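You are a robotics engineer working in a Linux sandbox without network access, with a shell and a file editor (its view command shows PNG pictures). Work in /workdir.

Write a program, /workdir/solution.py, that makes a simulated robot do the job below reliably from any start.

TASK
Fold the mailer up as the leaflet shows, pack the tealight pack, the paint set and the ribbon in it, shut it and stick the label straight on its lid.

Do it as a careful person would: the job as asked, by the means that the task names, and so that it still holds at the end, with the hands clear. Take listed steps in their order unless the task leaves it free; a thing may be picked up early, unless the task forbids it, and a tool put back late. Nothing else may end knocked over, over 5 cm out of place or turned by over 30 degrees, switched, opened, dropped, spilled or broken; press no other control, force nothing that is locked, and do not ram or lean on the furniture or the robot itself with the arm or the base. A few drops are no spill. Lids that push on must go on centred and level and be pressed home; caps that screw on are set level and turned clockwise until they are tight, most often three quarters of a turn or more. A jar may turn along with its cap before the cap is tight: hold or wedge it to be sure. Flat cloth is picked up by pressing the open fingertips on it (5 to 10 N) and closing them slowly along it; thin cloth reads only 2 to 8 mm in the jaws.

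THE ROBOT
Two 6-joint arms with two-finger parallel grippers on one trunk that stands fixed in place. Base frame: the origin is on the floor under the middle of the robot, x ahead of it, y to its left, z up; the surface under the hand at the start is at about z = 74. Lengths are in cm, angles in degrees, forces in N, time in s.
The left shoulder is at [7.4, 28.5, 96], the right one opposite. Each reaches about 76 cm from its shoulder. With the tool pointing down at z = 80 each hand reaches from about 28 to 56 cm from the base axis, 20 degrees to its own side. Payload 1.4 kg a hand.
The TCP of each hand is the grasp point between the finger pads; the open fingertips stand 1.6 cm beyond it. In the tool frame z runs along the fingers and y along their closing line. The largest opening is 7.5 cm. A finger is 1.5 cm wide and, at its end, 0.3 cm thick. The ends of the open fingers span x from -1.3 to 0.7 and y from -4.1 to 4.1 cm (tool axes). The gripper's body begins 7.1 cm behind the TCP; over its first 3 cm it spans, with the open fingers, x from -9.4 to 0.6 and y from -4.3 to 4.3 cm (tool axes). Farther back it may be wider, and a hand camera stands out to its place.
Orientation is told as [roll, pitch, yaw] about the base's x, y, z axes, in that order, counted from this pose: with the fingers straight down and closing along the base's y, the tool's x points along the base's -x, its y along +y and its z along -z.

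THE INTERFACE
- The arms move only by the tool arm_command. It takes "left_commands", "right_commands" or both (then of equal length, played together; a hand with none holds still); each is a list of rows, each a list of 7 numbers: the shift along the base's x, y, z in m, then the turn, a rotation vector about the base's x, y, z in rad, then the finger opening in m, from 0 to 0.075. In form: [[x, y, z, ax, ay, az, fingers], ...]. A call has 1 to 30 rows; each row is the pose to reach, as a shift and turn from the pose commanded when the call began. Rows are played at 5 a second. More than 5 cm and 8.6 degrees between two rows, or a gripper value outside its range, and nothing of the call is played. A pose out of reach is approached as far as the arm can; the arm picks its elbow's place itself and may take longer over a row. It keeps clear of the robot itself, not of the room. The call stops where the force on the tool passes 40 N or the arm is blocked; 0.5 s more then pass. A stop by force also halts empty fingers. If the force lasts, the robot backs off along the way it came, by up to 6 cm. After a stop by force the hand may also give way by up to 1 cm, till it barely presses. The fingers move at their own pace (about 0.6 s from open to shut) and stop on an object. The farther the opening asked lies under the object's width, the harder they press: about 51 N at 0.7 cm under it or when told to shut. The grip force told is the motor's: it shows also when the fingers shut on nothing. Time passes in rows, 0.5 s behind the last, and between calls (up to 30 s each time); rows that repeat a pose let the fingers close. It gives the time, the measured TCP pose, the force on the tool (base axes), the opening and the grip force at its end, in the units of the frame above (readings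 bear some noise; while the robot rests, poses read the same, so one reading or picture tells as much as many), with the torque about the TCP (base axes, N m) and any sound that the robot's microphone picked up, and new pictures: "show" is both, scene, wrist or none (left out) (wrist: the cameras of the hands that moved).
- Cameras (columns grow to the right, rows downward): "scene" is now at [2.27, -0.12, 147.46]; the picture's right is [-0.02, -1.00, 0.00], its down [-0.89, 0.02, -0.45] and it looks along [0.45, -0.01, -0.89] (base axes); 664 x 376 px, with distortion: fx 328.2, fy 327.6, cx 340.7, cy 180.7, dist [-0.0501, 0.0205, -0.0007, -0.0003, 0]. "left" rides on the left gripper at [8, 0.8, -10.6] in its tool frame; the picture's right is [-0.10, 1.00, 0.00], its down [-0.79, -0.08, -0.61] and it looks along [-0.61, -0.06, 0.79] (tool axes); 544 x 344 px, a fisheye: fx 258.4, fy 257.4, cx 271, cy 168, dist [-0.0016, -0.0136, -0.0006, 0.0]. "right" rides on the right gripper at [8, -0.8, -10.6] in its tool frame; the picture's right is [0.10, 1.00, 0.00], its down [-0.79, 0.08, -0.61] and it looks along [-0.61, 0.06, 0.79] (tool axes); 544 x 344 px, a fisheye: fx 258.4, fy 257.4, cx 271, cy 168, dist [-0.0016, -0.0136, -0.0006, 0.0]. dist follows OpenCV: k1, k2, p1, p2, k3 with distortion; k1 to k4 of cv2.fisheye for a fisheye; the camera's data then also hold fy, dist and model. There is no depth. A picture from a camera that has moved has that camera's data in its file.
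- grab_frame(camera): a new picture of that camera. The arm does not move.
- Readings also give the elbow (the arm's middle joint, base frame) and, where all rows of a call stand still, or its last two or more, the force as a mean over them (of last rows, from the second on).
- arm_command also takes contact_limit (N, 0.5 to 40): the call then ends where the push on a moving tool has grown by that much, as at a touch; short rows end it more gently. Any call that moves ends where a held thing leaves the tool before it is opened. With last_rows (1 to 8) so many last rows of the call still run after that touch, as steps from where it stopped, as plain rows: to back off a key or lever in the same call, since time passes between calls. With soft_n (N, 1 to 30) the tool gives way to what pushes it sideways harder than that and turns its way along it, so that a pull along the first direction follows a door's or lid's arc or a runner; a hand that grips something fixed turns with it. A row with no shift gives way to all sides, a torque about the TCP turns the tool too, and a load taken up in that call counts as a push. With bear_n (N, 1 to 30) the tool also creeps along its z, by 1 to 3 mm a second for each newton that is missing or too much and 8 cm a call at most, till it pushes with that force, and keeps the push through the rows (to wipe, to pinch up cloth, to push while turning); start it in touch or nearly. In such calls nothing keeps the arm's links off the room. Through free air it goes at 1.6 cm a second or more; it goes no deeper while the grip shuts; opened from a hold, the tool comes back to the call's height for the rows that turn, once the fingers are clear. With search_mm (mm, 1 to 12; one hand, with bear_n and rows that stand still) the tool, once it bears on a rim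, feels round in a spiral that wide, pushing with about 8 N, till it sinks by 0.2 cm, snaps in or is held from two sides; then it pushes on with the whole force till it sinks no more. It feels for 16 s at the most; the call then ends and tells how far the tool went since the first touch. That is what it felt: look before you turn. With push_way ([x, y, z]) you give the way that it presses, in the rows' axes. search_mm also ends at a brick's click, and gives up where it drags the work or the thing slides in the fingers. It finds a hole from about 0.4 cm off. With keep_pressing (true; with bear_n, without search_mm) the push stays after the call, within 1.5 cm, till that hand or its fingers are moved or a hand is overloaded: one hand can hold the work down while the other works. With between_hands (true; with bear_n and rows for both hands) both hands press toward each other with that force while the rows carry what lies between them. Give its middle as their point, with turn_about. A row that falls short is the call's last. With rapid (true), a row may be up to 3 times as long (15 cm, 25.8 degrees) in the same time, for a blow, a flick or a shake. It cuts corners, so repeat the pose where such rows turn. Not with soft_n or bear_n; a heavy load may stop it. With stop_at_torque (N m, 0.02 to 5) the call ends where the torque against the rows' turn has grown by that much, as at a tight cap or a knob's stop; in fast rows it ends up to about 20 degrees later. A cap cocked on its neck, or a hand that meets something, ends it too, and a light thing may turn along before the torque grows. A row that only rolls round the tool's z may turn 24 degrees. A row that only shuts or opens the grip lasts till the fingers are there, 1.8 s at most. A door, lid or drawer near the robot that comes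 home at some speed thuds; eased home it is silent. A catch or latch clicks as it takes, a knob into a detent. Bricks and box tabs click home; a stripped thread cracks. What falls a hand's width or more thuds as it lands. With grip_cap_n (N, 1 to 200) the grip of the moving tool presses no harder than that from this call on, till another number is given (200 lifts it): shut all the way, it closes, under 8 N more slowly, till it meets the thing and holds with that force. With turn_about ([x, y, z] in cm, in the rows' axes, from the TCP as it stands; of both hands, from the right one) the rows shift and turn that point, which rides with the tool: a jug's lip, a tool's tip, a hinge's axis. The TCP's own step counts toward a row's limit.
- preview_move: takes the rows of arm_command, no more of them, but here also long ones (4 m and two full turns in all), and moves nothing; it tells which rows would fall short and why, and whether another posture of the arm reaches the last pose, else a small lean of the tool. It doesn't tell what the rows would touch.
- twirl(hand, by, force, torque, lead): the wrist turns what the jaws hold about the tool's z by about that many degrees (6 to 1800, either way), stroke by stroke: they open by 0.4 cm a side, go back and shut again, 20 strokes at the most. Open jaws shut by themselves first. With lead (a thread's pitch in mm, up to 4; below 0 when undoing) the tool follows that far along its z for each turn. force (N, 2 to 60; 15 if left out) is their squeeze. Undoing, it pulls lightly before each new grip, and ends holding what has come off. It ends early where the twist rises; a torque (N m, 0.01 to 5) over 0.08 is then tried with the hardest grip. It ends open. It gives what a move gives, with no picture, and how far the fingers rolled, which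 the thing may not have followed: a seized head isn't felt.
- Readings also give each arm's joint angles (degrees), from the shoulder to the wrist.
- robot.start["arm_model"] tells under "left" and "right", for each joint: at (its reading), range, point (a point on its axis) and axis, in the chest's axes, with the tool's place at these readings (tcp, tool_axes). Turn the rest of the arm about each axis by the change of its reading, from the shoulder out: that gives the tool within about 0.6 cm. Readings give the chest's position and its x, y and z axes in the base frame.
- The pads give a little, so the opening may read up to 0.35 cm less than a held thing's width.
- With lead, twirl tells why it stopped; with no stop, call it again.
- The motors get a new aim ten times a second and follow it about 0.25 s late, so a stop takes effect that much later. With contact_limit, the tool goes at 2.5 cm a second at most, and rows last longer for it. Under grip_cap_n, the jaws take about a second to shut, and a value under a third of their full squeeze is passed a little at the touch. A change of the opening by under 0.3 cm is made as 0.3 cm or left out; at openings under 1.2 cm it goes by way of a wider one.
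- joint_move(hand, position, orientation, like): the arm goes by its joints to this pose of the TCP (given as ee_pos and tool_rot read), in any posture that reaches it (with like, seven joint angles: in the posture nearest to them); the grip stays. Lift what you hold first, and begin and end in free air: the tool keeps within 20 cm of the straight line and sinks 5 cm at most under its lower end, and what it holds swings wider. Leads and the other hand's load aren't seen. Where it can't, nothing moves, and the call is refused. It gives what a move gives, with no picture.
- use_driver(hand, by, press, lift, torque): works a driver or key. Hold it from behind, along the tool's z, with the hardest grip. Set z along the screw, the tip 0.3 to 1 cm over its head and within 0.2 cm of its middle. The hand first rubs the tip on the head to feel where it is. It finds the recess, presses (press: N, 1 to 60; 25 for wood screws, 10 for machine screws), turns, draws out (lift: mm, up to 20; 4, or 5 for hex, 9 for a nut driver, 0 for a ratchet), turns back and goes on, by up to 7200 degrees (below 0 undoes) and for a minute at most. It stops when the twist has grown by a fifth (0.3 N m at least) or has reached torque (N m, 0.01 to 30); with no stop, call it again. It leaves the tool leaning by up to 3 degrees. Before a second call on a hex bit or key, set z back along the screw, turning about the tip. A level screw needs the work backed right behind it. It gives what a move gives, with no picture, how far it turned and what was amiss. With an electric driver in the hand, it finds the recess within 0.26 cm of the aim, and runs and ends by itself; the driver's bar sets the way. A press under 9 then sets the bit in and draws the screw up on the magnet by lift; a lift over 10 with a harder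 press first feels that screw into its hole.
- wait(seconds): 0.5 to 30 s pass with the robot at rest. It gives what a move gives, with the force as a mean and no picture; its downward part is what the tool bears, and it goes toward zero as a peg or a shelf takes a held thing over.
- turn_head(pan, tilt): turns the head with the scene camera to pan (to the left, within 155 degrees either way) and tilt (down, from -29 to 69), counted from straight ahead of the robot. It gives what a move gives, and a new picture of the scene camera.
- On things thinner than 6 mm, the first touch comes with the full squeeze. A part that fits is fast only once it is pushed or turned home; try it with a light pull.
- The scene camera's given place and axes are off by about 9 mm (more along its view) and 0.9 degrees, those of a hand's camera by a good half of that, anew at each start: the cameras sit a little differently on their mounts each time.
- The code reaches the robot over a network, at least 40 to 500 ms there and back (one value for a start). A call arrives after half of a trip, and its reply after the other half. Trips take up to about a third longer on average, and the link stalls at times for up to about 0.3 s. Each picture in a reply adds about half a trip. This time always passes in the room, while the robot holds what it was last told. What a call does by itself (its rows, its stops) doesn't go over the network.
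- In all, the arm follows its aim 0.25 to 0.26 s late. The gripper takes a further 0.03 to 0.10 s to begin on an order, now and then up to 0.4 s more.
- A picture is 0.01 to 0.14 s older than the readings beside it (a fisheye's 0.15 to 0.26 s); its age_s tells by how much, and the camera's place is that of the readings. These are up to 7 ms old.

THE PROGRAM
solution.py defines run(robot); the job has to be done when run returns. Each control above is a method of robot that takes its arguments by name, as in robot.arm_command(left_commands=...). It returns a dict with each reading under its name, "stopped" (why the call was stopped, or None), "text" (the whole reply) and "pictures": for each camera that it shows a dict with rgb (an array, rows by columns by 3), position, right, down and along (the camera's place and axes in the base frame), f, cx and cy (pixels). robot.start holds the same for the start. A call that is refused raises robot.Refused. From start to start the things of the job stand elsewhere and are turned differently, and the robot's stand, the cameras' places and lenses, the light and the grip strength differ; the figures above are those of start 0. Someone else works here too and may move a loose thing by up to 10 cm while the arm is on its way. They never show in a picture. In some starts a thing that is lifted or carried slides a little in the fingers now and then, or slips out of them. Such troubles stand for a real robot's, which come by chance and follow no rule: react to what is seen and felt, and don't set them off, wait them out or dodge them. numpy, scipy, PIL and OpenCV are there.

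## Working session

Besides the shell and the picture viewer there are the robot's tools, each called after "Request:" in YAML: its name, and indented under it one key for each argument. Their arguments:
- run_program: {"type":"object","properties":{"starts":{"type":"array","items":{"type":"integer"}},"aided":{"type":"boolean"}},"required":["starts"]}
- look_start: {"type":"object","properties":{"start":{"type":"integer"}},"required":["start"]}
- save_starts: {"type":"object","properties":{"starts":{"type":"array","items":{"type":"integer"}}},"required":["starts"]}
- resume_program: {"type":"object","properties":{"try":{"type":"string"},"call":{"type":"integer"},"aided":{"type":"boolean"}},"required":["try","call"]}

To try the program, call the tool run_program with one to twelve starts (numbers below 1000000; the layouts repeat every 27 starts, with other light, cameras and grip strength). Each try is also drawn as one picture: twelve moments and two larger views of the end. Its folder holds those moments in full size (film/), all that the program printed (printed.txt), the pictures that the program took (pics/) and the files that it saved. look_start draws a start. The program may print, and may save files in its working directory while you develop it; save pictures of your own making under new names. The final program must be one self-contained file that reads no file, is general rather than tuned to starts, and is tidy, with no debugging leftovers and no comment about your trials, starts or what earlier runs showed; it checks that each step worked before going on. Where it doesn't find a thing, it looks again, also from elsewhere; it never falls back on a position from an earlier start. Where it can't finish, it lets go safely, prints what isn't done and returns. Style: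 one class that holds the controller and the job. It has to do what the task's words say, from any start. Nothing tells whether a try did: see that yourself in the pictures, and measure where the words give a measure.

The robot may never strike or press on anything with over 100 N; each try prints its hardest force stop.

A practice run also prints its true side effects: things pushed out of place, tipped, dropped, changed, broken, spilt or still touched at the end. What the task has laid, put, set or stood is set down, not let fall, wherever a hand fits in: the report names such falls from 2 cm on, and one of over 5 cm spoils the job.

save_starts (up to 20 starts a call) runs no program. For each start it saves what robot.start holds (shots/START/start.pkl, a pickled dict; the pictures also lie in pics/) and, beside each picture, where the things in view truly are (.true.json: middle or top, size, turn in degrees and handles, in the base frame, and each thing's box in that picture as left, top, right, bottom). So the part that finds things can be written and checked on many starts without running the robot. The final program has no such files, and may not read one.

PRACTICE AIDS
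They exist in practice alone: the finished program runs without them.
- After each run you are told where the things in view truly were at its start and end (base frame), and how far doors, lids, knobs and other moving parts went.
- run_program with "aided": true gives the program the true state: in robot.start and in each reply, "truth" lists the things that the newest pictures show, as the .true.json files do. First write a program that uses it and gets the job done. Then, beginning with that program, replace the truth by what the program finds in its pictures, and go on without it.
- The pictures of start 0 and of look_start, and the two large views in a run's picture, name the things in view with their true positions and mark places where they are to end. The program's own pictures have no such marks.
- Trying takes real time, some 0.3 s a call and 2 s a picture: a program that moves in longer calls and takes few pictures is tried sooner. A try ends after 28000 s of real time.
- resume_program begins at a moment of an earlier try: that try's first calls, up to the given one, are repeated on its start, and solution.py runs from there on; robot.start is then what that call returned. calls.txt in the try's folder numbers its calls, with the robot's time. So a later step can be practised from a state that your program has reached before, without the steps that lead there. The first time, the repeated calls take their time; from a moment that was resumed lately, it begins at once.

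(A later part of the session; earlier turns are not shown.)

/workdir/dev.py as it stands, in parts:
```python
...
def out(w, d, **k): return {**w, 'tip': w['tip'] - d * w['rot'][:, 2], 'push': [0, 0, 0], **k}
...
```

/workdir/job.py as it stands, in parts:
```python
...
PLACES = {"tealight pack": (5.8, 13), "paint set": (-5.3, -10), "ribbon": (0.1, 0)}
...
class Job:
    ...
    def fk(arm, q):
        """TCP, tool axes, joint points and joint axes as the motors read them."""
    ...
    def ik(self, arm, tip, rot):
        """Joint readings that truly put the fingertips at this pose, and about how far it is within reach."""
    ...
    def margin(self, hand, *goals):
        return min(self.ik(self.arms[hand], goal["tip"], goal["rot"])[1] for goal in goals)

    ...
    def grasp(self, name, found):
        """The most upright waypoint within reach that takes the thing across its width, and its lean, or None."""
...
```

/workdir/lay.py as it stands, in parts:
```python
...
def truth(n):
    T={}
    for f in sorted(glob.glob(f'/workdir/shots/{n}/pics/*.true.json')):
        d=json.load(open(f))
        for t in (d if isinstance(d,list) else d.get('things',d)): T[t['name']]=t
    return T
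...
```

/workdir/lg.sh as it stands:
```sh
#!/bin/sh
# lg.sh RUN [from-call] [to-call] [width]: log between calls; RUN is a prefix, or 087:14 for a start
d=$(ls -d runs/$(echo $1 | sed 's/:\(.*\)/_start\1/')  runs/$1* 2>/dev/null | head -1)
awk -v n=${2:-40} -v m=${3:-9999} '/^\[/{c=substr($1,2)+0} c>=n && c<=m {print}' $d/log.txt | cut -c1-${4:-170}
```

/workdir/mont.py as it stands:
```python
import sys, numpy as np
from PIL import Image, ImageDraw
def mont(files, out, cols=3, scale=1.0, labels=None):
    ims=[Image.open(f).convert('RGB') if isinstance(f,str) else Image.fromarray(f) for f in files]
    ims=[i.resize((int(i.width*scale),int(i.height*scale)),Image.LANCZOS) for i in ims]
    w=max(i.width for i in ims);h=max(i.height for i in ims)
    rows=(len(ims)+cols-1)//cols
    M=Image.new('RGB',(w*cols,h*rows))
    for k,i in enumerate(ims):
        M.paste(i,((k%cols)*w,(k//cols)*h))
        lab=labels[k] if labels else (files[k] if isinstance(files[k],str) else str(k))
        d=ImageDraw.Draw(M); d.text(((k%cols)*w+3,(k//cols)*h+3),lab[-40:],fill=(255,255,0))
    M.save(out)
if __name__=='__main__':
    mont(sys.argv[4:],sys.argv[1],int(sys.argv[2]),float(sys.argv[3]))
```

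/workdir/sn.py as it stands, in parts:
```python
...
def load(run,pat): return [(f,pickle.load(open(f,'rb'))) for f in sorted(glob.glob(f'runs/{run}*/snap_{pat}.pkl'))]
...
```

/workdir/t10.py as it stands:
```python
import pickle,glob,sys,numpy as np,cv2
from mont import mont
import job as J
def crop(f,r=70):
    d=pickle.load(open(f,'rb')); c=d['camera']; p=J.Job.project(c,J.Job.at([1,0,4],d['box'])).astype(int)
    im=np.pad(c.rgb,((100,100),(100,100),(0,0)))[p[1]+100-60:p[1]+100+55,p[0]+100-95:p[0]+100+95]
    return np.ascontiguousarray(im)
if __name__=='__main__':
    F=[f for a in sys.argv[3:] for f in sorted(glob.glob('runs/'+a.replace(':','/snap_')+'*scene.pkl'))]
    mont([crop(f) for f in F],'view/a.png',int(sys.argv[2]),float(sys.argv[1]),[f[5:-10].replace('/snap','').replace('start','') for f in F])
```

```bash
cd /workdir; ./lg.sh 106:7 747 860 230
```

```text
[749] shut_lid:1483  L=1 | d[-0.0,-0.1,1] L[4.9,12.9,19.5]F[-3,0,-1]g6.5/0
    fit 2 moved [-0.02 -0.01  0.12] err [-0.01  0.05 -0.64] {'lid': -3} 268 0
[752] shut_lid:1484  T=125 L=11 | d[0.0,-0.2,1] L[3.1,-0.2,14.9]F[-2,1,2]g3.3/1
[754] shut_lid:1487  T=130 L=22 | d[0.0,-0.2,1] L[1.1,-0.4,13.7]F[1,-1,3]g3.3/3
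[756] shut_lid:1487  T=135 L=35 | d[0.0,-0.2,1] L[-0.2,-0.5,11.8]F[0,-1,2]g3.6/1
[758] shut_lid:1487   | d[0.0,-0.2,1] L[-0.3,-0.5,11.7]F[0,-1,4]g3.6/3
[760] shut_lid:1487   | d[0.0,-0.2,1] L[-0.4,-0.5,11.6]F[1,0,4]g3.6/3
[762] shut_lid:1487  L=37 | d[0.0,-0.2,1] L[-0.4,-0.5,11.6]F[2,0,4]g3.6/3
[764] shut_lid:1487   | d[0.0,-0.2,1] L[-0.6,-0.4,11.4]F[1,-1,6]g3.6/3
[766] shut_lid:1487  L=49 | d[0.0,-0.2,1] L[-1.3,-0.4,10.3]F[1,0,3]g3.6/3
[768] shut_lid:1487   | d[0.0,-0.2,1] L[-1.4,-0.5,10.3]F[0,1,3]g3.6/2
[770] shut_lid:1487  L=59 | d[0.0,-0.2,1] L[-1.9,-0.4,9.1]F[0,1,4]g3.6/3
[772] shut_lid:1487   | d[0.0,-0.2,1] L[-2.0,-0.4,8.9]F[-1,1,5]g3.6/3
[774] shut_lid:1487  T=133 L=72 | d[0.0,-0.2,1] L[-2.5,-0.4,7.5]F[0,0,4]g3.6/3
[776] shut_lid:1488  T=100 L=77 F=89 | d[-1.4,0.1,2] L[-5.4,-0.1,7.4]F[-3,4,15]g7.5/0
[778] shut_lid:1490  T=80 L=45 | d[-1.7,0.4,2] L[-7.0,6.6,16.1]F[0,0,0]g7.5/0
[780] shut_lid:1491   | d[-1.7,0.4,2] L[-3.3,27.8,17.3]F[2,-1,0]g0.0/40
    fit 2 moved [-1.65  0.74  3.03] err [0.04 0.29 0.68] {} 250 3
    is_shut False
TROUBLE ['shut_lid:1495'] RuntimeError("the lid doesn't stay shut")
[785] let_go:1627   | d[-0.0,-0.3,-1] L[-0.2,27.2,17.2]F[2,0,-1]g0.0/40 R[-1.9,-28.7,17.0]F[0,-1,0]g0.0/44
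[787] let_go:1635   | d[-0.0,-0.3,-1] L[-0.3,27.2,17.3]F[-1,0,0]g2.4/0
[789] let_go:1639   | d[-0.0,-0.3,-1] L[-2.2,31.0,25.0]F[0,-1,0]g2.4/0
[791] let_go:1635   | d[-0.0,-0.3,-1] R[-2.0,-28.7,17.2]F[0,0,-1]g2.4/0
[793] let_go:1639   | d[-0.0,-0.3,-1] R[-4.4,-32.5,24.9]F[-2,2,-1]g2.4/0
[795] let_go:1642   | d[-0.0,-0.3,-1] L[-6.6,48.4,21.8]F[-1,1,0]g7.5/0
[798] let_go:1642   | d[-0.0,-0.3,-1] R[-9.5,-35.8,21.9]F[-1,1,0]g7.5/0
    relocated [38.62 -6.07  1.49] {'lid': 29, 'tuck': 0}
[802] shut_lid:1483   | d[-0.2,-0.3,-0] L[4.8,13.0,19.9]F[-1,0,0]g6.6/0
    fit 2 moved [0.01 0.04 0.15] err [0.23 0.35 0.32] {'lid': 29} 389 8
[805] shut_lid:1484   | d[-0.2,-0.3,-0] L[3.2,0.4,13.9]F[0,0,0]g3.3/0
[807] shut_lid:1487  L=56 | d[-0.2,-0.3,-0] L[0.2,0.7,11.8]F[1,-1,0]g3.3/0
[809] shut_lid:1487  L=71 | d[-0.2,-0.3,-0] L[-1.2,0.7,10.1]F[1,-1,1]g3.6/0
[811] shut_lid:1487  L=80 T=77 | d[-0.2,-0.3,-0] L[-1.8,0.5,9.2]F[1,-1,1]g3.6/0
[813] shut_lid:1487  L=83 T=68 | d[-0.2,-0.3,-0] L[-1.9,-0.2,8.9]F[0,1,3]g3.6/0
[815] shut_lid:1487  L=85 T=61 F=91 | d[0.5,-1.0,0] L[-1.7,-0.9,8.8]F[-1,1,6]g3.6/0
[817] shut_lid:1487   | d[0.5,-1.0,0] L[-1.8,-0.9,8.7]F[1,0,7]g3.5/0
[819] shut_lid:1487  T=57 | d[0.5,-1.0,0] L[-1.8,-0.9,8.7]F[0,0,10]g3.8/0
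[821] shut_lid:1487  T=54 | d[0.5,-1.0,0] L[-1.9,-0.8,8.5]F[-1,3,12]g3.8/0
[823] shut_lid:1487  T=52 | d[0.5,-1.0,0] L[-1.9,-0.7,8.4]F[-1,0,13]g3.7/0
[825] shut_lid:1488   | d[-5.2,-2.2,-12] L[-4.6,-1.2,7.7]F[2,0,11]g7.5/0
[827] shut_lid:1490  T=63 L=54 | d[-6.0,-1.4,-12] L[-6.8,6.7,16.1]F[0,0,0]g7.5/0
[829] shut_lid:1491   | d[-6.0,-1.4,-12] L[-1.9,28.0,17.1]F[0,0,0]g0.0/43
    fit 2 moved [ -5.65  -1.31 -12.1 ] err [0.39 0.14 0.34] {} 194 0
    is_shut False
TROUBLE ['shut_lid:1495'] RuntimeError("the lid doesn't stay shut")
[834] let_go:1627   | d[-0.4,-0.1,-0] L[-2.4,29.3,17.1]F[1,0,0]g0.0/43 R[3.3,-34.2,21.8]F[-2,0,0]g7.5/0
[836] let_go:1635   | d[-0.4,-0.1,-0] L[-2.5,29.2,17.1]F[0,0,0]g2.4/0
[838] let_go:1639   | d[-0.4,-0.1,-0] L[-5.2,32.4,24.8]F[0,-1,-1]g2.4/0
[840] let_go:1635   | d[-0.4,-0.1,-0] R[3.4,-34.2,21.6]F[0,-1,0]g7.5/0
[842] let_go:1642   | d[-0.4,-0.1,-0] L[-11.8,47.8,21.9]F[0,0,0]g7.5/0
[845] let_go:1642   | d[-0.4,-0.1,-0] R[3.6,-34.4,21.9]F[0,0,0]g7.5/0
    relocated [ 32.93  -7.31 -10.69] {'lid': 28, 'tuck': 39}
[849] shut_lid:1483   | d[-0.3,-0.2,-0] L[4.9,13.0,19.9]F[-1,-1,-1]g6.6/0
    fit 2 moved [-0.02  0.    0.04] err [0.3  0.17 0.15] {'lid': 28} 306 1
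[852] shut_lid:1484   | d[-0.3,-0.2,-0] L[3.2,0.4,13.9]F[0,-1,1]g3.4/0
[854] shut_lid:1487  L=57 | d[-0.3,-0.2,0] L[-0.1,0.7,11.7]F[2,-1,0]g3.4/0
[856] shut_lid:1487  L=72 | d[-0.3,-0.2,0] L[-1.4,0.7,10.1]F[2,-1,1]g3.7/0
[858] shut_lid:1487  L=81 | d[-0.3,-0.2,0] L[-2.0,0.7,9.1]F[2,-1,1]g3.7/0
[860] shut_lid:1487  L=86 T=59 | d[-0.1,-0.5,0] L[-2.1,0.1,8.6]F[0,0,3]g3.6/0
```

```bash
cd /workdir; ./lg.sh 106:25 0 9999 230 | sed -n '/== shut/,/== label/p'
```

```text
== shut call 724 t=902 cpu=32 [39.45 -2.22 -1.8 ] li=89 lt=91 lfe=90 lo=90 lbe=90 ri=90 rt=89 B=90 F=90 lw=94 L=5 T=81 ro=90 rbe=90 rfe=90 rw=93
[726] shut_lid:1483  L=1 | d[-0.1,-0.2,0] L[4.6,12.8,19.8]F[-1,-1,-1]g6.5/0
    fit 2 moved [-0.01 -0.01 -0.09] err [ 0.05  0.17 -0.42] {'lid': -2} 261 0
[729] shut_lid:1484  T=122 L=11 | d[-0.1,-0.2,-0] L[2.8,-0.2,15.1]F[0,0,2]g3.3/1
[731] shut_lid:1487  T=131 L=24 | d[-0.1,-0.2,0] L[0.9,-0.5,13.3]F[0,1,5]g3.3/2
[733] shut_lid:1487  T=133 L=41 | d[-0.1,-0.2,0] L[-0.7,-0.5,11.4]F[0,0,4]g3.4/2
[735] shut_lid:1487  L=51 | d[-0.1,-0.2,0] L[-1.6,-0.4,10.2]F[1,0,3]g3.4/2
[737] shut_lid:1487  L=62 | d[-0.1,-0.2,0] L[-2.1,-0.3,8.9]F[1,0,4]g3.4/3
[739] shut_lid:1487  T=131 L=74 | d[-0.1,-0.2,0] L[-2.7,-0.2,7.3]F[1,0,2]g3.6/3
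[741] shut_lid:1488  L=91 T=88 | d[-2.0,0.2,3] L[-6.0,0.2,6.2]F[-1,1,10]g7.5/0
[743] shut_lid:1490   | d[-2.0,0.2,3] L[-7.0,6.9,15.9]F[-1,0,0]g7.5/0
[745] shut_lid:1491   | d[-2.0,0.2,3] L[-4.0,28.0,16.7]F[0,0,-1]g0.0/45
    fit 2 moved [-1.79  0.42  2.33] err [ 0.16  0.2  -0.37] {} 210 0
    is_shut True
== label call 747 t=932 cpu=32 [37.65 -1.8   0.44] li=89 lt=91 lfe=90 lo=90 lbe=90 ri=90 rt=89 B=91 F=89 lw=94 L=91 T=88 ro=90 rbe=90 rfe=90 rw=93
```

```bash
cd /workdir; grep -h 'filling\|^==' runs/106_start7/log.txt | tail -12 | cut -c1-260; grep -h 'filling' runs/106_start25/log.txt | tail -1; ls runs/106_start7 | grep snap_7[4-9]; python3 t10.py 4 3 106_start7:750 106_start7:781 106_start7:782
```

```text
    filling 0.0 [('tealight pack', [16.1, -30.2, 1.9], 107.0, 0), ('paint set', [7.4, -32.2, 1.9], 100.0, 0), ('ribbon', [-1.3, -34.3, 1.8], 104.0, 0)]
    filling 34.884384 [('tealight pack', [0.6, 5.6, 1.3], -177.0, 0), ('paint set', [7.4, -32.3, 1.9], 100.0, 0), ('ribbon', [-1.3, -34.3, 1.8], 104.0, 0)]
== pai call 483 t=597 cpu=24 [39.36 -5.62  0.14] ri=91 rt=88 ro=90 rbe=90 rw=-3 rfe=90 li=88 lbe=90 lo=90 lt=92 B=91 L=-14 lfe=90 F=89
    filling 34.851974 [('tealight pack', [0.5, 5.6, 1.3], -177.0, 0), ('paint set', [7.4, -32.3, 1.9], 100.0, 0), ('ribbon', [-1.3, -34.3, 1.8], 104.0, 0)]
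    filling 62.152702 [('tealight pack', [0.6, 5.7, 1.3], -177.0, 0), ('paint set', [0.0, -5.3, 1.3], 178.0, 0), ('ribbon', [-1.3, -34.3, 1.8], 104.0, 0)]
== rib call 537 t=651 cpu=26 [39.35 -5.65  0.1 ] ri=91 rt=88 ro=90 rbe=90 rw=-3 rfe=90 li=88 lbe=90 lo=90 lt=92 B=90 L=-14 lfe=90 F=89
    filling 61.678802 [('tealight pack', [0.6, 5.7, 1.3], -177.0, 0), ('paint set', [0.0, -5.3, 1.3], 178.0, 0), ('ribbon', [-1.4, -34.3, 1.8], 104.0, 0)]
    filling 78.90267 [('tealight pack', [0.5, 5.8, 1.3], -177.0, 0), ('paint set', [0.0, -5.4, 1.3], 179.0, 0), ('ribbon', [-0.2, -0.1, 1.2], 121.0, 0)]
== lw call 591 t=702 cpu=29 [39.36 -5.64  0.06] ri=91 rt=88 ro=90 rbe=90 rw=-3 rfe=90 li=88 lbe=90 lo=90 lt=92 B=90 L=-14 lfe=90 F=89
== tuck call 663 t=775 cpu=31 [39.65 -5.95  1.05] ri=91 rt=88 ro=90 rbe=90 rw=-3 rfe=90 li=88 lbe=90 lo=90 lt=92 lw=95 B=91 L=5 lfe=90 F=90
== rw call 711 t=827 cpu=32 [39.83 -5.84  0.71] ri=91 rt=88 ro=90 rbe=90 rfe=90 li=88 lbe=90 lo=90 lt=91 lw=95 B=91 lfe=90 F=90 T=80
== shut call 747 t=865 cpu=33 [40.11 -6.82 -1.15] ri=91 rt=88 ro=90 rbe=90 rw=92 rfe=90 li=88 lbe=90 lo=90 lt=91 lw=95 B=90 L=4 lfe=90 F=90 T=79
    filling 80.72473 [('tealight pack', [-0.4, 5.1, 1.3], 4.0, 0), ('paint set', [0.1, -6.0, 1.3], 2.0, 0), ('ribbon', [0.3, 0.3, 1.2], 83.0, 0)]
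snap_746_fold_flap_scene.pkl
snap_747_is_bent_scene.pkl
snap_750_shut_lid_scene.pkl
snap_781_shut_lid_scene.pkl
snap_782_is_shut_scene.pkl
snap_783_go_scene.pkl
```

View /workdir/view/a.png

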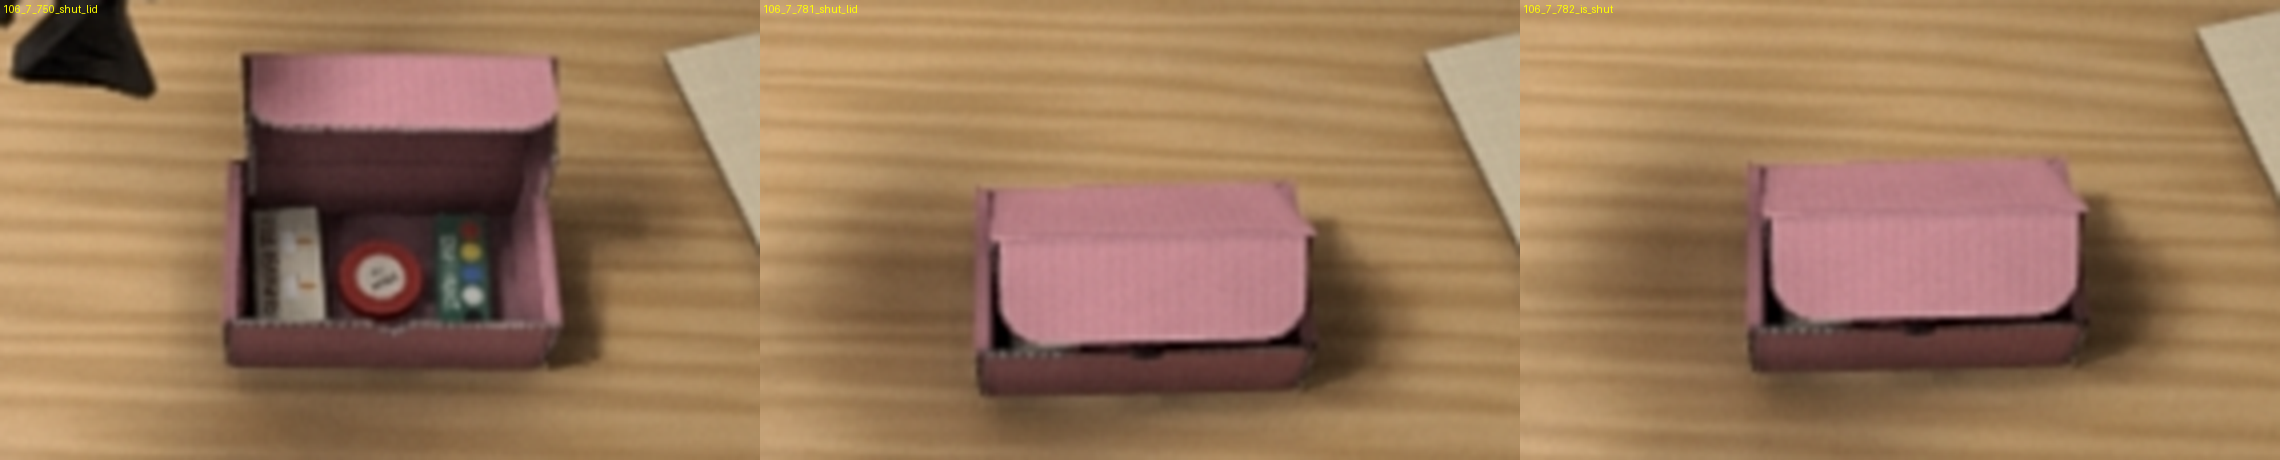

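```bash
cd /workdir; ./lg.sh 106:25 0 9999 200 | sed -n '/== tea/,/== lw/p' | grep 'put:\|filling\|pick:' | cut -c1-190; for r in 10 24; do grep -h filling runs/106_start$r/log.txt | tail -1; done
```

```text
    filling 0.0 [('tealight pack', [12.2, -26.9, 1.9], 91.0, 0), ('paint set', [3.3, -26.6, 1.9], 84.0, 0), ('ribbon', [-5.7, -26.4, 1.8], 88.0, 0)]
[387] pick:1301   | d[-0.1,-0.2,0] R[11.5,-27.2,5.8]F[-2,0,0]g6.6/0
[396] pick:1309   | d[-0.1,-0.2,0] R[13.1,-27.3,1.8]F[-1,0,1]g6.6/0
[398] pick:1314   | d[-0.1,-0.2,0] R[12.8,-27.3,1.5]F[-1,1,1]g4.1/13
[400] pick:1316   | d[-0.1,-0.2,0] R[11.9,-27.3,6.6]F[0,-1,-2]g4.1/14
[402] put:1339   | d[-0.1,-0.2,0] R[11.8,-28.2,11.4]F[1,0,-1]g4.1/13
[404] put:1340   | d[-0.1,-0.2,0] R[-0.9,-23.3,10.1]F[0,1,0]g4.1/13
[407] put:1346   | d[-0.1,-0.3,0] R[0.3,4.2,8.9]F[-1,-1,-1]g4.1/14
[415] put:1348   | d[-0.1,-0.3,0] R[0.1,5.2,1.1]F[-1,-2,3]g4.1/13
[417] put:1352   | d[-0.1,-0.3,0] R[0.5,5.7,1.4]F[-1,0,1]g4.8/0
[419] put:1353   | d[-0.1,-0.3,0] R[-2.8,2.8,10.5]F[1,1,-1]g4.8/0
[421] put:1356   | d[-0.1,-0.3,0] R[-0.6,-23.1,10.3]F[1,0,-1]g0.0/46
    filling 36.25643 [('tealight pack', [0.2, 5.2, 1.3], 6.0, 0), ('paint set', [3.3, -26.6, 1.9], 84.0, 0), ('ribbon', [-5.7, -26.3, 1.8], 88.0, 0)]
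    filling 36.119225 [('tealight pack', [0.2, 5.2, 1.3], 6.0, 0), ('paint set', [3.3, -26.6, 1.9], 84.0, 0), ('ribbon', [-5.7, -26.3, 1.8], 88.0, 0)]
[443] pick:1301   | d[-0.1,-0.2,0] R[4.2,-27.1,6.5]F[-1,0,0]g5.7/0
[452] pick:1309   | d[-0.1,-0.2,0] R[3.5,-27.0,1.6]F[-1,0,0]g5.7/0
[454] pick:1314   | d[-0.1,-0.2,0] R[3.5,-27.0,1.5]F[0,0,2]g3.1/13
[456] pick:1316   | d[-0.1,-0.2,0] R[2.3,-27.0,6.4]F[-1,1,-2]g3.1/13
[458] put:1339   | d[-0.1,-0.2,0] R[2.2,-27.7,11.3]F[0,1,-1]g3.1/13
[460] put:1340   | d[-0.1,-0.2,0] R[-1.1,-23.3,10.0]F[1,0,0]g3.1/12
[463] put:1346   | d[-0.1,-0.2,0] R[0.0,-3.7,8.6]F[0,-1,-1]g3.1/13
[467] put:1348   | d[-0.1,-0.2,0] R[0.0,-5.7,1.0]F[-1,0,3]g3.1/12
[469] put:1352   | d[-0.1,-0.2,0] R[0.1,-5.7,1.0]F[0,0,2]g3.8/0
[471] put:1353   | d[-0.1,-0.2,0] R[-2.6,-4.0,10.3]F[1,1,-1]g3.8/0
[473] put:1356   | d[-0.1,-0.2,0] R[-0.8,-23.1,10.2]F[1,0,0]g0.0/47
    filling 65.49632 [('tealight pack', [0.3, 5.2, 1.3], 6.0, 0), ('paint set', [0.1, -6.0, 1.3], 2.0, 0), ('ribbon', [-5.6, -26.4, 1.8], 88.0, 0)]
    filling 65.051796 [('tealight pack', [0.3, 5.2, 1.3], 6.0, 0), ('paint set', [0.1, -6.0, 1.3], 2.0, 0), ('ribbon', [-5.7, -26.4, 1.8], 88.0, 0)]
[495] pick:1301   | d[-0.1,-0.2,0] R[-5.8,-26.4,6.3]F[1,0,1]g7.5/0
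[504] pick:1309   | d[-0.1,-0.2,0] R[-5.4,-26.3,1.6]F[0,0,0]g7.5/0
[506] pick:1314   | d[-0.1,-0.2,0] R[-5.4,-26.3,1.6]F[-1,0,0]g5.1/15
[508] pick:1316   | d[-0.1,-0.2,0] R[-6.7,-26.6,6.3]F[0,0,0]g5.1/15
[510] put:1339   | d[-0.1,-0.2,0] R[-7.6,-26.8,11.1]F[0,1,-1]g5.1/15
[512] put:1340   | d[-0.1,-0.2,0] R[-1.2,-23.1,9.9]F[-2,1,-1]g5.1/15
[515] put:1346   | d[-0.1,-0.2,0] R[0.3,-0.1,8.4]F[-1,-2,0]g5.1/15
[523] put:1348   | d[-0.1,-0.2,0] R[0.7,0.5,2.4]F[-3,-2,10]g5.1/15
[525] put:1352   | d[0.1,-0.0,0] R[1.1,0.9,2.4]F[-3,-2,6]g5.8/0
[527] put:1353   | d[0.1,-0.0,0] R[-3.2,-0.8,10.2]F[1,0,0]g5.8/0
[529] put:1356   | d[0.1,-0.0,0] R[-0.6,-23.0,10.4]F[2,0,0]g0.0/46
    filling 80.72473 [('tealight pack', [-0.4, 5.1, 1.3], 4.0, 0), ('paint set', [0.1, -6.0, 1.3], 2.0, 0), ('ribbon', [0.3, 0.3, 1.2], 83.0, 0)]
    filling 63.256893 [('tealight pack', [0.5, 5.7, 1.3], -178.0, 0), ('paint set', [0.3, -5.4, 1.3], 177.0, 0), ('ribbon', [-11.8, -31.3, 1.8], 112.0, 0)]
```

```bash
cd /workdir; ./lg.sh 106:10 623 720 200
```

```text
[625] choose_place:765   | d[-0.0,-0.2,-0] L[-10.6,47.6,22.1]F[0,0,0]g7.5/0 R[-9.3,-36.0,22.1]F[0,1,-1]g7.5/0
    place [40. -6.  0.]
    fit 2 moved [ 0.    0.01 -0.12] err [ 0.01  0.21 -0.2 ] {'lid': -17} 244 0
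    filling 63.627357 [('tealight pack', [0.5, 5.7, 1.3], -178.0, 0), ('paint set', [0.3, -5.4, 1.3], 177.0, 0), ('ribbon', [-10.8, -34.1, 1.8], 86.0, 0)]
[631] seek:744   | d[-0.0,-0.2,0] R[-9.2,-36.1,22.1]F[-2,0,0]g7.5/0
[634] seek:754   | d[-0.0,-0.2,0] R[-15.6,-31.9,11.1]F[1,0,0]g7.5/0
[637] pick:1301   | d[-0.0,-0.2,0] R[-10.5,-34.2,6.5]F[1,0,0]g7.5/0
[647] pick:1309   | d[-0.0,-0.2,0] R[-7.5,-33.7,2.9]F[0,0,1]g7.5/0 PV5:right : row 4, 5, 6, 7, 8 (row 4:  the robot's body
[654] pick:1314   | d[-0.0,-0.2,0] R[-7.5,-33.9,2.9]F[0,0,1]g0.0/0 PV5:right : row 1, 2, 3, 4, 5, 6 (row 1:  the robot's body
[660] pick:1316   | d[-0.0,-0.2,0] R[-9.0,-34.0,7.1]F[0,1,-1]g0.0/0 PV4:right : row 1 (row 1:  the robot's body
[662] pack:1375   | d[-0.0,-0.2,0] R[-9.7,-34.2,6.9]F[1,-1,-1]g7.5/0
[664] choose_place:765   | d[-0.0,-0.2,0] L[-10.7,47.5,22.1]F[0,0,0]g7.5/0 R[-9.4,-36.1,22.1]F[-1,0,0]g7.5/0
    place [40. -6.  0.]
    fit 2 moved [ 0.02 -0.02  0.11] err [ 0.02  0.19 -0.01] {'lid': -17} 252 0
    filling 63.291725 [('tealight pack', [0.6, 5.7, 1.3], -178.0, 0), ('paint set', [0.3, -5.4, 1.3], 177.0, 0), ('ribbon', [-11.3, -32.4, 1.8], 99.0, 0)]
[670] seek:744   | d[-0.0,-0.2,0] R[-9.5,-36.0,22.1]F[-2,1,-1]g7.5/0
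[673] seek:754   | d[-0.0,-0.2,0] R[-16.3,-30.3,11.0]F[0,0,0]g7.5/0
[676] pick:1301   | d[-0.0,-0.2,0] R[-11.1,-32.3,6.5]F[0,0,1]g7.5/0
[685] pick:1309   | d[-0.0,-0.2,0] R[-7.7,-32.1,3.1]F[0,0,0]g7.5/0 PV6:right : row 4, 5, 6, 7, 8 (row 4:  the robot's body
[693] pick:1314   | d[-0.0,-0.2,0] R[-7.7,-32.2,3.2]F[0,0,1]g0.0/0 PV6:right : row 1, 2, 3, 4, 5, 6 (row 1:  the robot's body
[699] pick:1316   | d[-0.0,-0.2,0] R[-9.3,-32.2,7.5]F[0,0,0]g0.0/0 PV4:right : row 1 (row 1:  the robot's body
[701] pack:1375   | d[-0.0,-0.2,0] R[-10.4,-32.4,7.0]F[1,1,0]g7.4/0
[703] choose_place:765   | d[-0.0,-0.2,0] L[-10.6,47.5,22.1]F[0,0,0]g7.5/0 R[-9.3,-36.0,21.9]F[-1,0,-1]g7.4/0
    place [40. -6.  0.]
    fit 2 moved [ 0.   -0.01  0.03] err [ 0.02  0.2  -0.05] {'lid': -17} 253 0
    filling 63.50902 [('tealight pack', [0.6, 5.7, 1.3], -178.0, 0), ('paint set', [0.3, -5.4, 1.3], 177.0, 0), ('ribbon', [-11.5, -31.9, 1.8], 106.0, 0)]
[709] seek:744   | d[-0.0,-0.2,0] R[-9.2,-36.0,22.0]F[-1,1,-1]g7.4/0
[713] seek:754   | d[-0.0,-0.2,0] R[-16.0,-30.0,11.2]F[0,-2,0]g7.4/0 PV1:right : row 7, 8, 9 (row 7:  the robot's body
[717] pick:1301   | d[-0.0,-0.2,0] R[-11.2,-31.6,6.4]F[0,1,0]g7.4/0 PV1:right : row 1, 2 (row 1:  the robot's body
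```

```bash
cd /workdir; cat pvfit.py | head -40; cat exp_pv.py | head -40; ls shots | wc -l; cat lay.py | head -30
```

```text
import pickle,re,numpy as np,collections,glob
from scipy.optimize import minimize
D=pickle.load(open(glob.glob('runs/089*/pv.pkl')[0],'rb'))
D=[d for d in D if 'other arm' not in d[4] and 'another posture' not in d[4]]
ok=np.array(['body' not in d[4] for d in D]); sh=np.array([0 if o else float(re.search(r'short by ([\d.]+)',d[4]).group(1)) for d,o in zip(D,ok)])
names=['elbow','midfore','j3','j4','mot','cam','rack','tcp']
PT=np.array([[P[2],(P[2]+P[3])/2,P[3],P[4],t+R@[-4.4,0,-12],t+R@[8,-.8,-10.6],t+R@[-9,0,-9],t] for q,t,R,P,_ in D])
from scipy.optimize import differential_evolution
L=lambda a,b,n:[a+(b-a)*k for k in np.linspace(0,1,n)]
G={'fore':lambda t,R,P:L((P[2]+P[3])/2,P[3],4),'wr':lambda t,R,P:L(P[3],P[4],3),'hand':lambda t,R,P:L(P[4],t+R@[-4.4,0,-9],3),'cam':lambda t,R,P:L(t+R@[2,0,-12],t+R@[8,-.8,-10.6],3),'rack':lambda t,R,P:L(t+R@[-4,0,-9],t+R@[-8,0,-9],2),'fing':lambda t,R,P:L(t+R@[0,0,-8],t,3)}
PT={k:np.array([g(t,R,P) for q,t,R,P,_ in D]) for k,g in G.items()}
def clr(x,idx):
    out=[]
    for k,r in zip(idx,x[3:]):
        p=PT[k]; d=np.stack([p[...,0]-x[0],abs(p[...,2]-x[1])-x[2]]); out.append((np.linalg.norm(np.maximum(d,0),axis=0)+np.minimum(d.max(0),0)).min(1)-r)
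    return np.min(out,0)
for idx in(['fore','wr','hand','cam'],list(G)):
    f=lambda x:np.logaddexp(0,-2*np.where(ok,1,-1)*clr(x,idx)).sum()
    r=differential_evolution(f,[(5,20),(70,95),(0,15)]+[(-3,9)]*len(idx),seed=0,maxiter=200); c=clr(r.x,idx)
    print(idx,r.x.round(1),round(r.fun),'wrong',((c>0)!=ok).sum(),'worst bad',np.sort(c[~ok])[::-1][:12].round(1),'worst ok',np.sort(c[ok])[:5].round(1))
for i in np.argsort(-np.where(ok,-9,c))[:6]: print(c[i].round(1),sh[i],D[i][0].round(),{k:PT[k][i,-1].round().tolist() for k in G})
class Prev(Job):
    def __init__(s,real,box):
        s.__dict__.update(pickle.loads(pickle.dumps({k:v for k,v in real.__dict__.items() if k!='robot'}))); s.robot=real.robot; s.home={h:real.arms[h].sent for h in HANDS}
        s.box=s.place=np.array(box,float); s.w=.3; s.bad={}; s.angles={}
    def play(s,rows,**k):
        f=sys._getframe(1)
        while f.f_code.co_name in('move','work','drive','approach','stand_by','park','go'): f=f.f_back
        n=len(next(iter(rows.values()))); rows={h:rows.get(h) or [s.command_for(s.arms[h])]*n for h in HANDS}
        idx=sorted(set(np.linspace(0,n-1,min(n,12)).round().astype(int)))
        cmd={h+'_commands':[[*((p[i][0]-s.home[h][0])/100),*np.radians(turn_of(p[i][1]@s.home[h][1].T)),min(max(p[i][2],0),7.5)/100] for i in idx] for h,p in rows.items()}
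        try: t=s.robot.preview_move(**cmd)['text']
        except s.robot.Refused as e: t='short refused '+str(e)[:60]
        if 'short' in t:
            t=re.sub(r"would fall short|the arm would meet|; (no clear|another).*| degrees| hand|short by ",'',t).replace('\n',' / ').replace("the robot's body",'BODY').replace('the other arm','ARM')
            s.bad[f'{f.f_code.co_name}:{f.f_lineno}']=f'{len(idx)}r '+t[:95]
    def locate(s,*a): return 0
    def settle(s,h): pass
    def width(s,h): return s.w
    def where(s,h): return s.aim(h)['tip']
    def choose_place(s,*a): s.park(*HANDS); return s.box
    def label_slip(s): s.move(left=waypoint([42, 10, TABLE + 22], label_grip(100), free=True)); return np.zeros(3)
    def peel_label(s): return s.label_slip()
    def find_thing(s,*a): return SimpleNamespace(centre=s.at([0,0,6],s.box),yaw=s.box[2])
    def look(s,*a): pass
    def holds(s,n): return True
    def fold_tuck(s):
        s.work('left',[beside(s.tuck_grip(6,-35,0,4.2,4),[0,13,0],free=True),s.tuck_grip(6,-35,0,4.2,4),*(s.tuck_grip(6,a,b,3.7,4.5,push=-6*np.array([cos(a),0,sin(a)])) for a,b in((10,15),(40,25),(70,12),(100,-5)))]); return True
    clicks=property(lambda s:2,lambda s,v:None)
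def ph(j,n):
    j.stand_by(*HANDS)
    if n in('left','right'): j.lift_front_edge(n,-5); j.bend_front(n)
    if n==0: j.angles['front']=62; j.hold_front(); j.fold_front_ear('right'); j.fold_back(); j.fold_back_ear('right'); j.straighten_back(); j.fold_side('right'); j.release_front()
    if n==1: j.w=.8; j.carry_tray(j.box); j.fold_front_ear('left'); j.fold_back_ear('left'); j.fold_side('left'); j.stand_by('left'); j.let_go_of_tray()
    if n==2:
        for name in PLACES: j.put(name,SimpleNamespace(centre=rpy(0,-34,0).T@[.4,0,.5],rot=rpy(0,-34,0).T,back=34))
        j.stand_by(*HANDS); j.angles['front']=90; j.fold_lid_flaps(); j.shut_lid(); j.stick_label()
def sweep(s,cases):
    s.move(**{h:waypoint([42,26*SIDE[h],90],lean(h,45,15,10),3,free=True) for h in HANDS})
    for n,box in cases:
        j=Prev(s,box)
27
import json,glob,numpy as np,cv2
from core import *
def truth(n):
    T={}
    for f in sorted(glob.glob(f'/workdir/shots/{n}/pics/*.true.json')):
        d=json.load(open(f))
        for t in (d if isinstance(d,list) else d.get('things',d)): T[t['name']]=t
    return T
def rect(t):
    c=np.array(t.get('centre',t.get('top'))[:2]); a,b=np.array(t['size'][:2])/2; R=turn([0,0,t['yaw']])[:2,:2]
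    return np.array([(a,b),(-a,b),(-a,-b),(a,-b)])@R.T+c
if __name__=='__main__':
    s=2.0; tiles=[]
    for n in range(27):
        T=truth(n); im=np.full((int(85*s),int(125*s),3),255,np.uint8)
        P=lambda p:np.round(np.stack([(60-np.asarray(p)[...,1])*s,(90-np.asarray(p)[...,0])*s],-1)).astype(np.int32)
        m=T['mailer']; o=OUTLINE@turn([0,0,m['yaw']+90])[:2,:2].T+m['centre'][:2]
        cv2.fillPoly(im,[P(o)],(200,170,255))
        L=T.get('label')
        if L:
            e=L['centre'][0]-21; cv2.line(im,P([e,60]),P([e,-65]),(0,0,0))
            cv2.fillPoly(im,[P(rect(dict(centre=[L['centre'][0]+5,L['centre'][1]],size=[12,11.8],yaw=L['yaw'])))],(80,80,80))
        if 'paint set' in T and 'ribbon' in T:
            p=np.array(T['paint set']['centre'][:2]); d=np.array(T['ribbon']['centre'][:2])-p
            cv2.fillPoly(im,[P(rect(dict(centre=p,size=[28,13],yaw=np.degrees(np.arctan2(d[1],d[0])))))],(170,210,220))
        for k,c in (('tealight pack',(0,140,255)),('paint set',(0,100,0)),('ribbon',(0,0,200))):
            if k in T: cv2.fillPoly(im,[P(rect(T[k]))],c)
        cv2.line(im,P([15,35]),P([15,-35]),(150,150,150),2); cv2.circle(im,P([40,0]),2,(255,0,0),-1)
        for y in (30,-30): cv2.circle(im,P([6,y]),int(51*s),(220,220,220))
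        cv2.putText(im,f"{n} ({m['centre'][0]:.0f},{m['centre'][1]:.0f},{m['yaw']+90:.0f})",(2,12),0,.4,(0,0,0)); cv2.rectangle(im,(0,0),(im.shape[1]-1,im.shape[0]-1),(0,0,0)); tiles.append(im)
```

```bash
cd /workdir; python3 lay.py >/dev/null; tail -3 lay.py | cut -c1-200; python3 - <<'E'
from lay import *
for n in range(27):
    T=truth(n); m=T['mailer']
    f=lambda k:('(%.0f,%.0f,%.0f)'%(*T[k]['centre'][:2],(T[k]['yaw']+90)%180-90) if k in T else '-')
    print(n,'M(%.0f,%.0f,%.0f)'%(*m['centre'][:2],(m['yaw']+270)%360-180),'tea',f('tealight pack'),'paint',f('paint set'),'rib',f('ribbon'),'lab',f('label'))
E
```

```text
        cv2.putText(im,f"{n} ({m['centre'][0]:.0f},{m['centre'][1]:.0f},{m['yaw']+90:.0f})",(2,12),0,.4,(0,0,0)); cv2.rectangle(im,(0,0),(im.shape[1]-1,im.shape[0]-1),(0,0,0)); tiles.append(im)
    tiles+=[tiles[0]*0+255]*3
    cv2.imwrite('view/a.png',np.vstack([np.hstack(tiles[i:i+6]) for i in range(0,30,6)]))
0 M(36,4,4) tea (34,-44,-28) paint (39,-37,-35) rib (43,-29,-31) lab (44,41,-90)
1 M(36,-2,-2) tea (41,-50,4) paint (41,-41,-3) rib (41,-32,1) lab (44,36,-90)
2 M(42,-15,26) tea (37,-42,72) paint (46,-45,65) rib (54,-48,69) lab (50,26,-90)
3 M(41,-13,-19) tea (53,-41,-76) paint (44,-42,-83) rib (36,-44,-79) lab (50,31,-90)
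4 M(34,2,1) tea (30,-36,-77) paint (39,-35,-84) rib (48,-33,-80) lab (40,36,-90)
5 M(43,-4,4) tea (42,-40,-73) paint (51,-38,-80) rib (60,-36,-76) lab (54,31,-90)
6 M(36,2,-27) tea (39,-42,-12) paint (42,-34,-19) rib (44,-25,-15) lab (44,41,-90)
7 M(33,-5,-14) tea (56,-36,-73) paint (47,-38,-80) rib (39,-40,-76) lab (40,31,-90)
8 M(32,-5,2) tea (39,-41,-61) paint (47,-37,-68) rib (55,-34,-64) lab (40,36,-90)
9 M(40,2,24) tea (64,-30,-73) paint (55,-32,-80) rib (46,-34,-76) lab (50,41,-90)
10 M(34,-3,1) tea (47,-42,89) paint (38,-41,82) rib (29,-40,86) lab (39,32,-88)
11 M(39,8,1) tea (36,-26,68) paint (44,-29,61) rib (52,-33,65) lab (44,46,-90)
12 M(44,-8,-8) tea (46,-47,-38) paint (52,-40,-45) rib (58,-34,-41) lab (50,36,-90)
13 M(46,-4,28) tea (59,-33,59) paint (66,-38,52) rib (74,-43,55) lab (54,36,-90)
14 M(32,11,-10) tea (30,-23,77) paint (39,-25,70) rib (47,-28,74) lab (40,46,-90)
15 M(46,-3,21) tea (58,-34,-20) paint (54,-42,-27) rib (51,-51,-23) lab (54,36,-90)
16 M(34,-2,12) tea (30,-48,-9) paint (32,-39,-16) rib (33,-30,-12) lab (39,38,-86)
17 M(44,-3,6) tea (48,-34,-59) paint (56,-30,-66) rib (64,-26,-62) lab (54,41,-90)
18 M(33,9,-9) tea (52,-23,-17) paint (49,-32,-24) rib (46,-40,-20) lab (44,46,-90)
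19 M(32,-12,19) tea (31,-49,-56) paint (38,-44,-63) rib (46,-39,-59) lab (39,31,-88)
20 M(42,-8,-22) tea (59,-43,-74) paint (50,-45,-81) rib (42,-47,-77) lab (50,31,-90)
21 M(43,12,-18) tea (49,-40,-9) paint (50,-31,-16) rib (52,-22,-12) lab (50,46,-90)
22 M(36,-6,-6) tea (65,-32,87) paint (56,-32,80) rib (47,-30,84) lab (44,36,-90)
23 M(39,4,-17) tea (48,-43,15) paint (47,-34,8) rib (45,-25,12) lab (49,43,-87)
24 M(36,16,8) tea (39,-15,9) paint (40,-24,2) rib (41,-33,6) lab (44,46,-90)
25 M(32,8,-11) tea (52,-28,-89) paint (43,-28,84) rib (34,-28,88) lab (40,41,-90)
26 M(45,-8,23) tea (49,-57,6) paint (49,-48,-1) rib (48,-39,3) lab (54,26,-90)
```

```bash
cd /workdir; cat > t14.py <<'E'
import pickle,numpy as np,job
from job import *
from lay import truth
class R: pass
r=R(); r.start=pickle.load(open('shots/0/start.pkl','rb')); j=Job(r)
for n in range(27):
    T=truth(n); out=[]
    for k in PLACES:
        if k not in T: out.append('-'); continue
        t=T[k]; f=SimpleNamespace(centre=np.array(t['centre']),yaw=(t['yaw']+90)%180-90)
        g=j.grasp(k,f); d=np.hypot(f.centre[0]-6,f.centre[1]+30)
        if g:
            G=g[0]; q=j.ik(j.arms['right'],G['tip'],G['rot'])[0]; P=j.fk(j.arms['right'],q)[2]
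            cam=G['tip']+G['rot']@[8,-.8,-12.2]
            out.append(f"{k[:3]} d{d:.0f} b{g[1]} m{j.margin('right',G):.1f} cam{cam[0]:.0f} wr{P[3][0]:.0f}")
        else: out.append(f"{k[:3]} d{d:.0f} NONE yaw{f.yaw:.0f}")
    print(n,' | '.join(out))
E
python3 t14.py; python3 pvfit.py 2>&1 | head -3
```

```text
0 tea d32 b26 m8.2 cam22 wr27 | pai d33 b26 m9.7 cam28 wr32 | rib d37 b26 m11.7 cam30 wr36
1 tea d40 b26 m14.8 cam28 wr35 | pai d37 b26 m11.4 cam28 wr34 | rib d35 b26 m10.1 cam28 wr33
2 tea d33 b26 m5.6 cam41 wr39 | pai d42 b26 m6.5 cam41 wr44 | rib d51 b26 m9.7 cam42 wr47
3 tea d48 b26 m8.1 cam49 wr51 | pai d40 b26 m12.2 cam42 wr43 | rib d33 b26 m8.8 cam23 wr29
4 tea d25 b26 m7.3 cam27 wr28 | pai d34 b26 m8.8 cam37 wr38 | rib d42 b26 m15.0 cam35 wr40
5 tea d38 b26 m14.4 cam38 wr39 | pai d46 b26 m9.9 cam48 wr49 | rib d54 b26 m7.1 cam47 wr52
6 tea d36 b26 m10.7 cam27 wr32 | pai d36 b26 m11.0 cam29 wr34 | rib d39 b26 m12.5 cam31 wr37
7 tea d50 b26 m5.8 cam51 wr54 | pai d42 b26 m11.2 cam44 wr46 | rib d34 b26 m9.7 cam26 wr31
8 tea d35 b26 m11.7 cam32 wr35 | pai d42 b26 m14.3 cam42 wr44 | rib d50 b26 m11.5 cam42 wr48
9 tea d58 b34 m1.5 cam58 wr58 | pai d49 b26 m5.4 cam52 wr54 | rib d41 b26 m13.9 cam33 wr39
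10 tea d43 b26 m9.5 cam46 wr47 | pai d34 b26 m7.9 cam39 wr38 | rib d25 b26 m4.4 cam17 wr22
11 tea d30 b26 m10.1 cam32 wr33 | pai d38 b26 m13.6 cam39 wr41 | rib d47 b26 m14.4 cam40 wr45
12 tea d43 b26 m16.0 cam35 wr39 | pai d47 b26 m13.0 cam42 wr46 | rib d52 b26 m9.4 cam45 wr50
13 tea d53 b26 m3.6 cam53 wr55 | pai d61 b38 m1.4 cam58 wr57 | rib d69 NONE yaw55
14 tea d25 b26 m7.1 cam28 wr28 | pai d33 b26 m12.0 cam35 wr36 | rib d41 b26 m14.5 cam35 wr40
15 tea d52 b26 m9.1 cam45 wr50 | pai d50 b26 m11.3 cam42 wr47 | rib d49 b26 m11.8 cam39 wr44
16 tea d30 b26 m7.6 cam17 wr23 | pai d27 b26 m5.5 cam19 wr24 | rib d27 b26 m5.6 cam20 wr26
17 tea d43 b26 m15.0 cam41 wr44 | pai d50 b26 m5.9 cam50 wr53 | rib d58 b26 m2.8 cam51 wr57
18 tea d47 b26 m13.6 cam39 wr45 | pai d43 b26 m16.2 cam37 wr42 | rib d41 b26 m14.4 cam33 wr39
19 tea d31 b26 m8.1 cam23 wr26 | pai d35 b26 m11.7 cam32 wr34 | rib d41 b26 m14.3 cam33 wr39
20 tea d55 b26 m2.2 cam55 wr56 | pai d47 b26 m9.7 cam48 wr48 | rib d40 b26 m13.2 cam30 wr35
21 tea d44 b26 m16.2 cam36 wr41 | pai d45 b26 m16.2 cam38 wr43 | rib d47 b26 m14.0 cam40 wr45
22 tea d59 NONE yaw87 | pai d50 b26 m3.8 cam55 wr55 | rib d41 b26 m14.4 cam34 wr40
23 tea d44 b26 m15.3 cam36 wr42 | pai d41 b26 m14.2 cam34 wr39 | rib d39 b26 m12.8 cam32 wr37
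24 tea d36 b26 m11.3 cam26 wr32 | pai d35 b26 m10.1 cam27 wr33 | rib d35 b26 m10.4 cam28 wr33
25 tea d46 b26 m5.8 cam53 wr52 | pai d37 b26 m7.7 cam42 wr42 | rib d28 b26 m5.9 cam21 wr26
26 tea d51 b26 m8.3 cam36 wr43 | pai d46 b26 m14.0 cam36 wr41 | rib d43 b26 m15.8 cam35 wr41
['fore', 'wr', 'hand', 'cam'] [13.7 82.4  3.1  6.8 -1.   9.   3.4] 269 wrong 75 worst bad [8.5 7.1 6.7 3.4 3.3 3.1 2.8 2.5 2.5 2.4 2.2 1.8] worst ok [-3.5 -3.3 -3.2 -2.7 -2.7]
['fore', 'wr', 'hand', 'cam', 'rack', 'fing'] [13.7 82.3  1.   5.9  7.2  2.3  4.6  9.   6.1] 146 wrong 49 worst bad [4.9 4.6 3.5 1.6 1.6 1.5 1.3 1.3 1.2 1.  0.9 0.9] worst ok [-3.6 -2.2 -2.1 -1.8 -1.8]
4.9 8.0 [104. -53. 153.  67. 144.  32.] {'fore': [5.0, -24.0, 113.0], 'wr': [4.0, -22.0, 106.0], 'hand': [10.0, -20.0, 102.0], 'cam': [8.0, -31.0, 96.0], 'rack': [10.0, -17.0, 104.0], 'fing': [16.0, -21.0, 94.0]}
```

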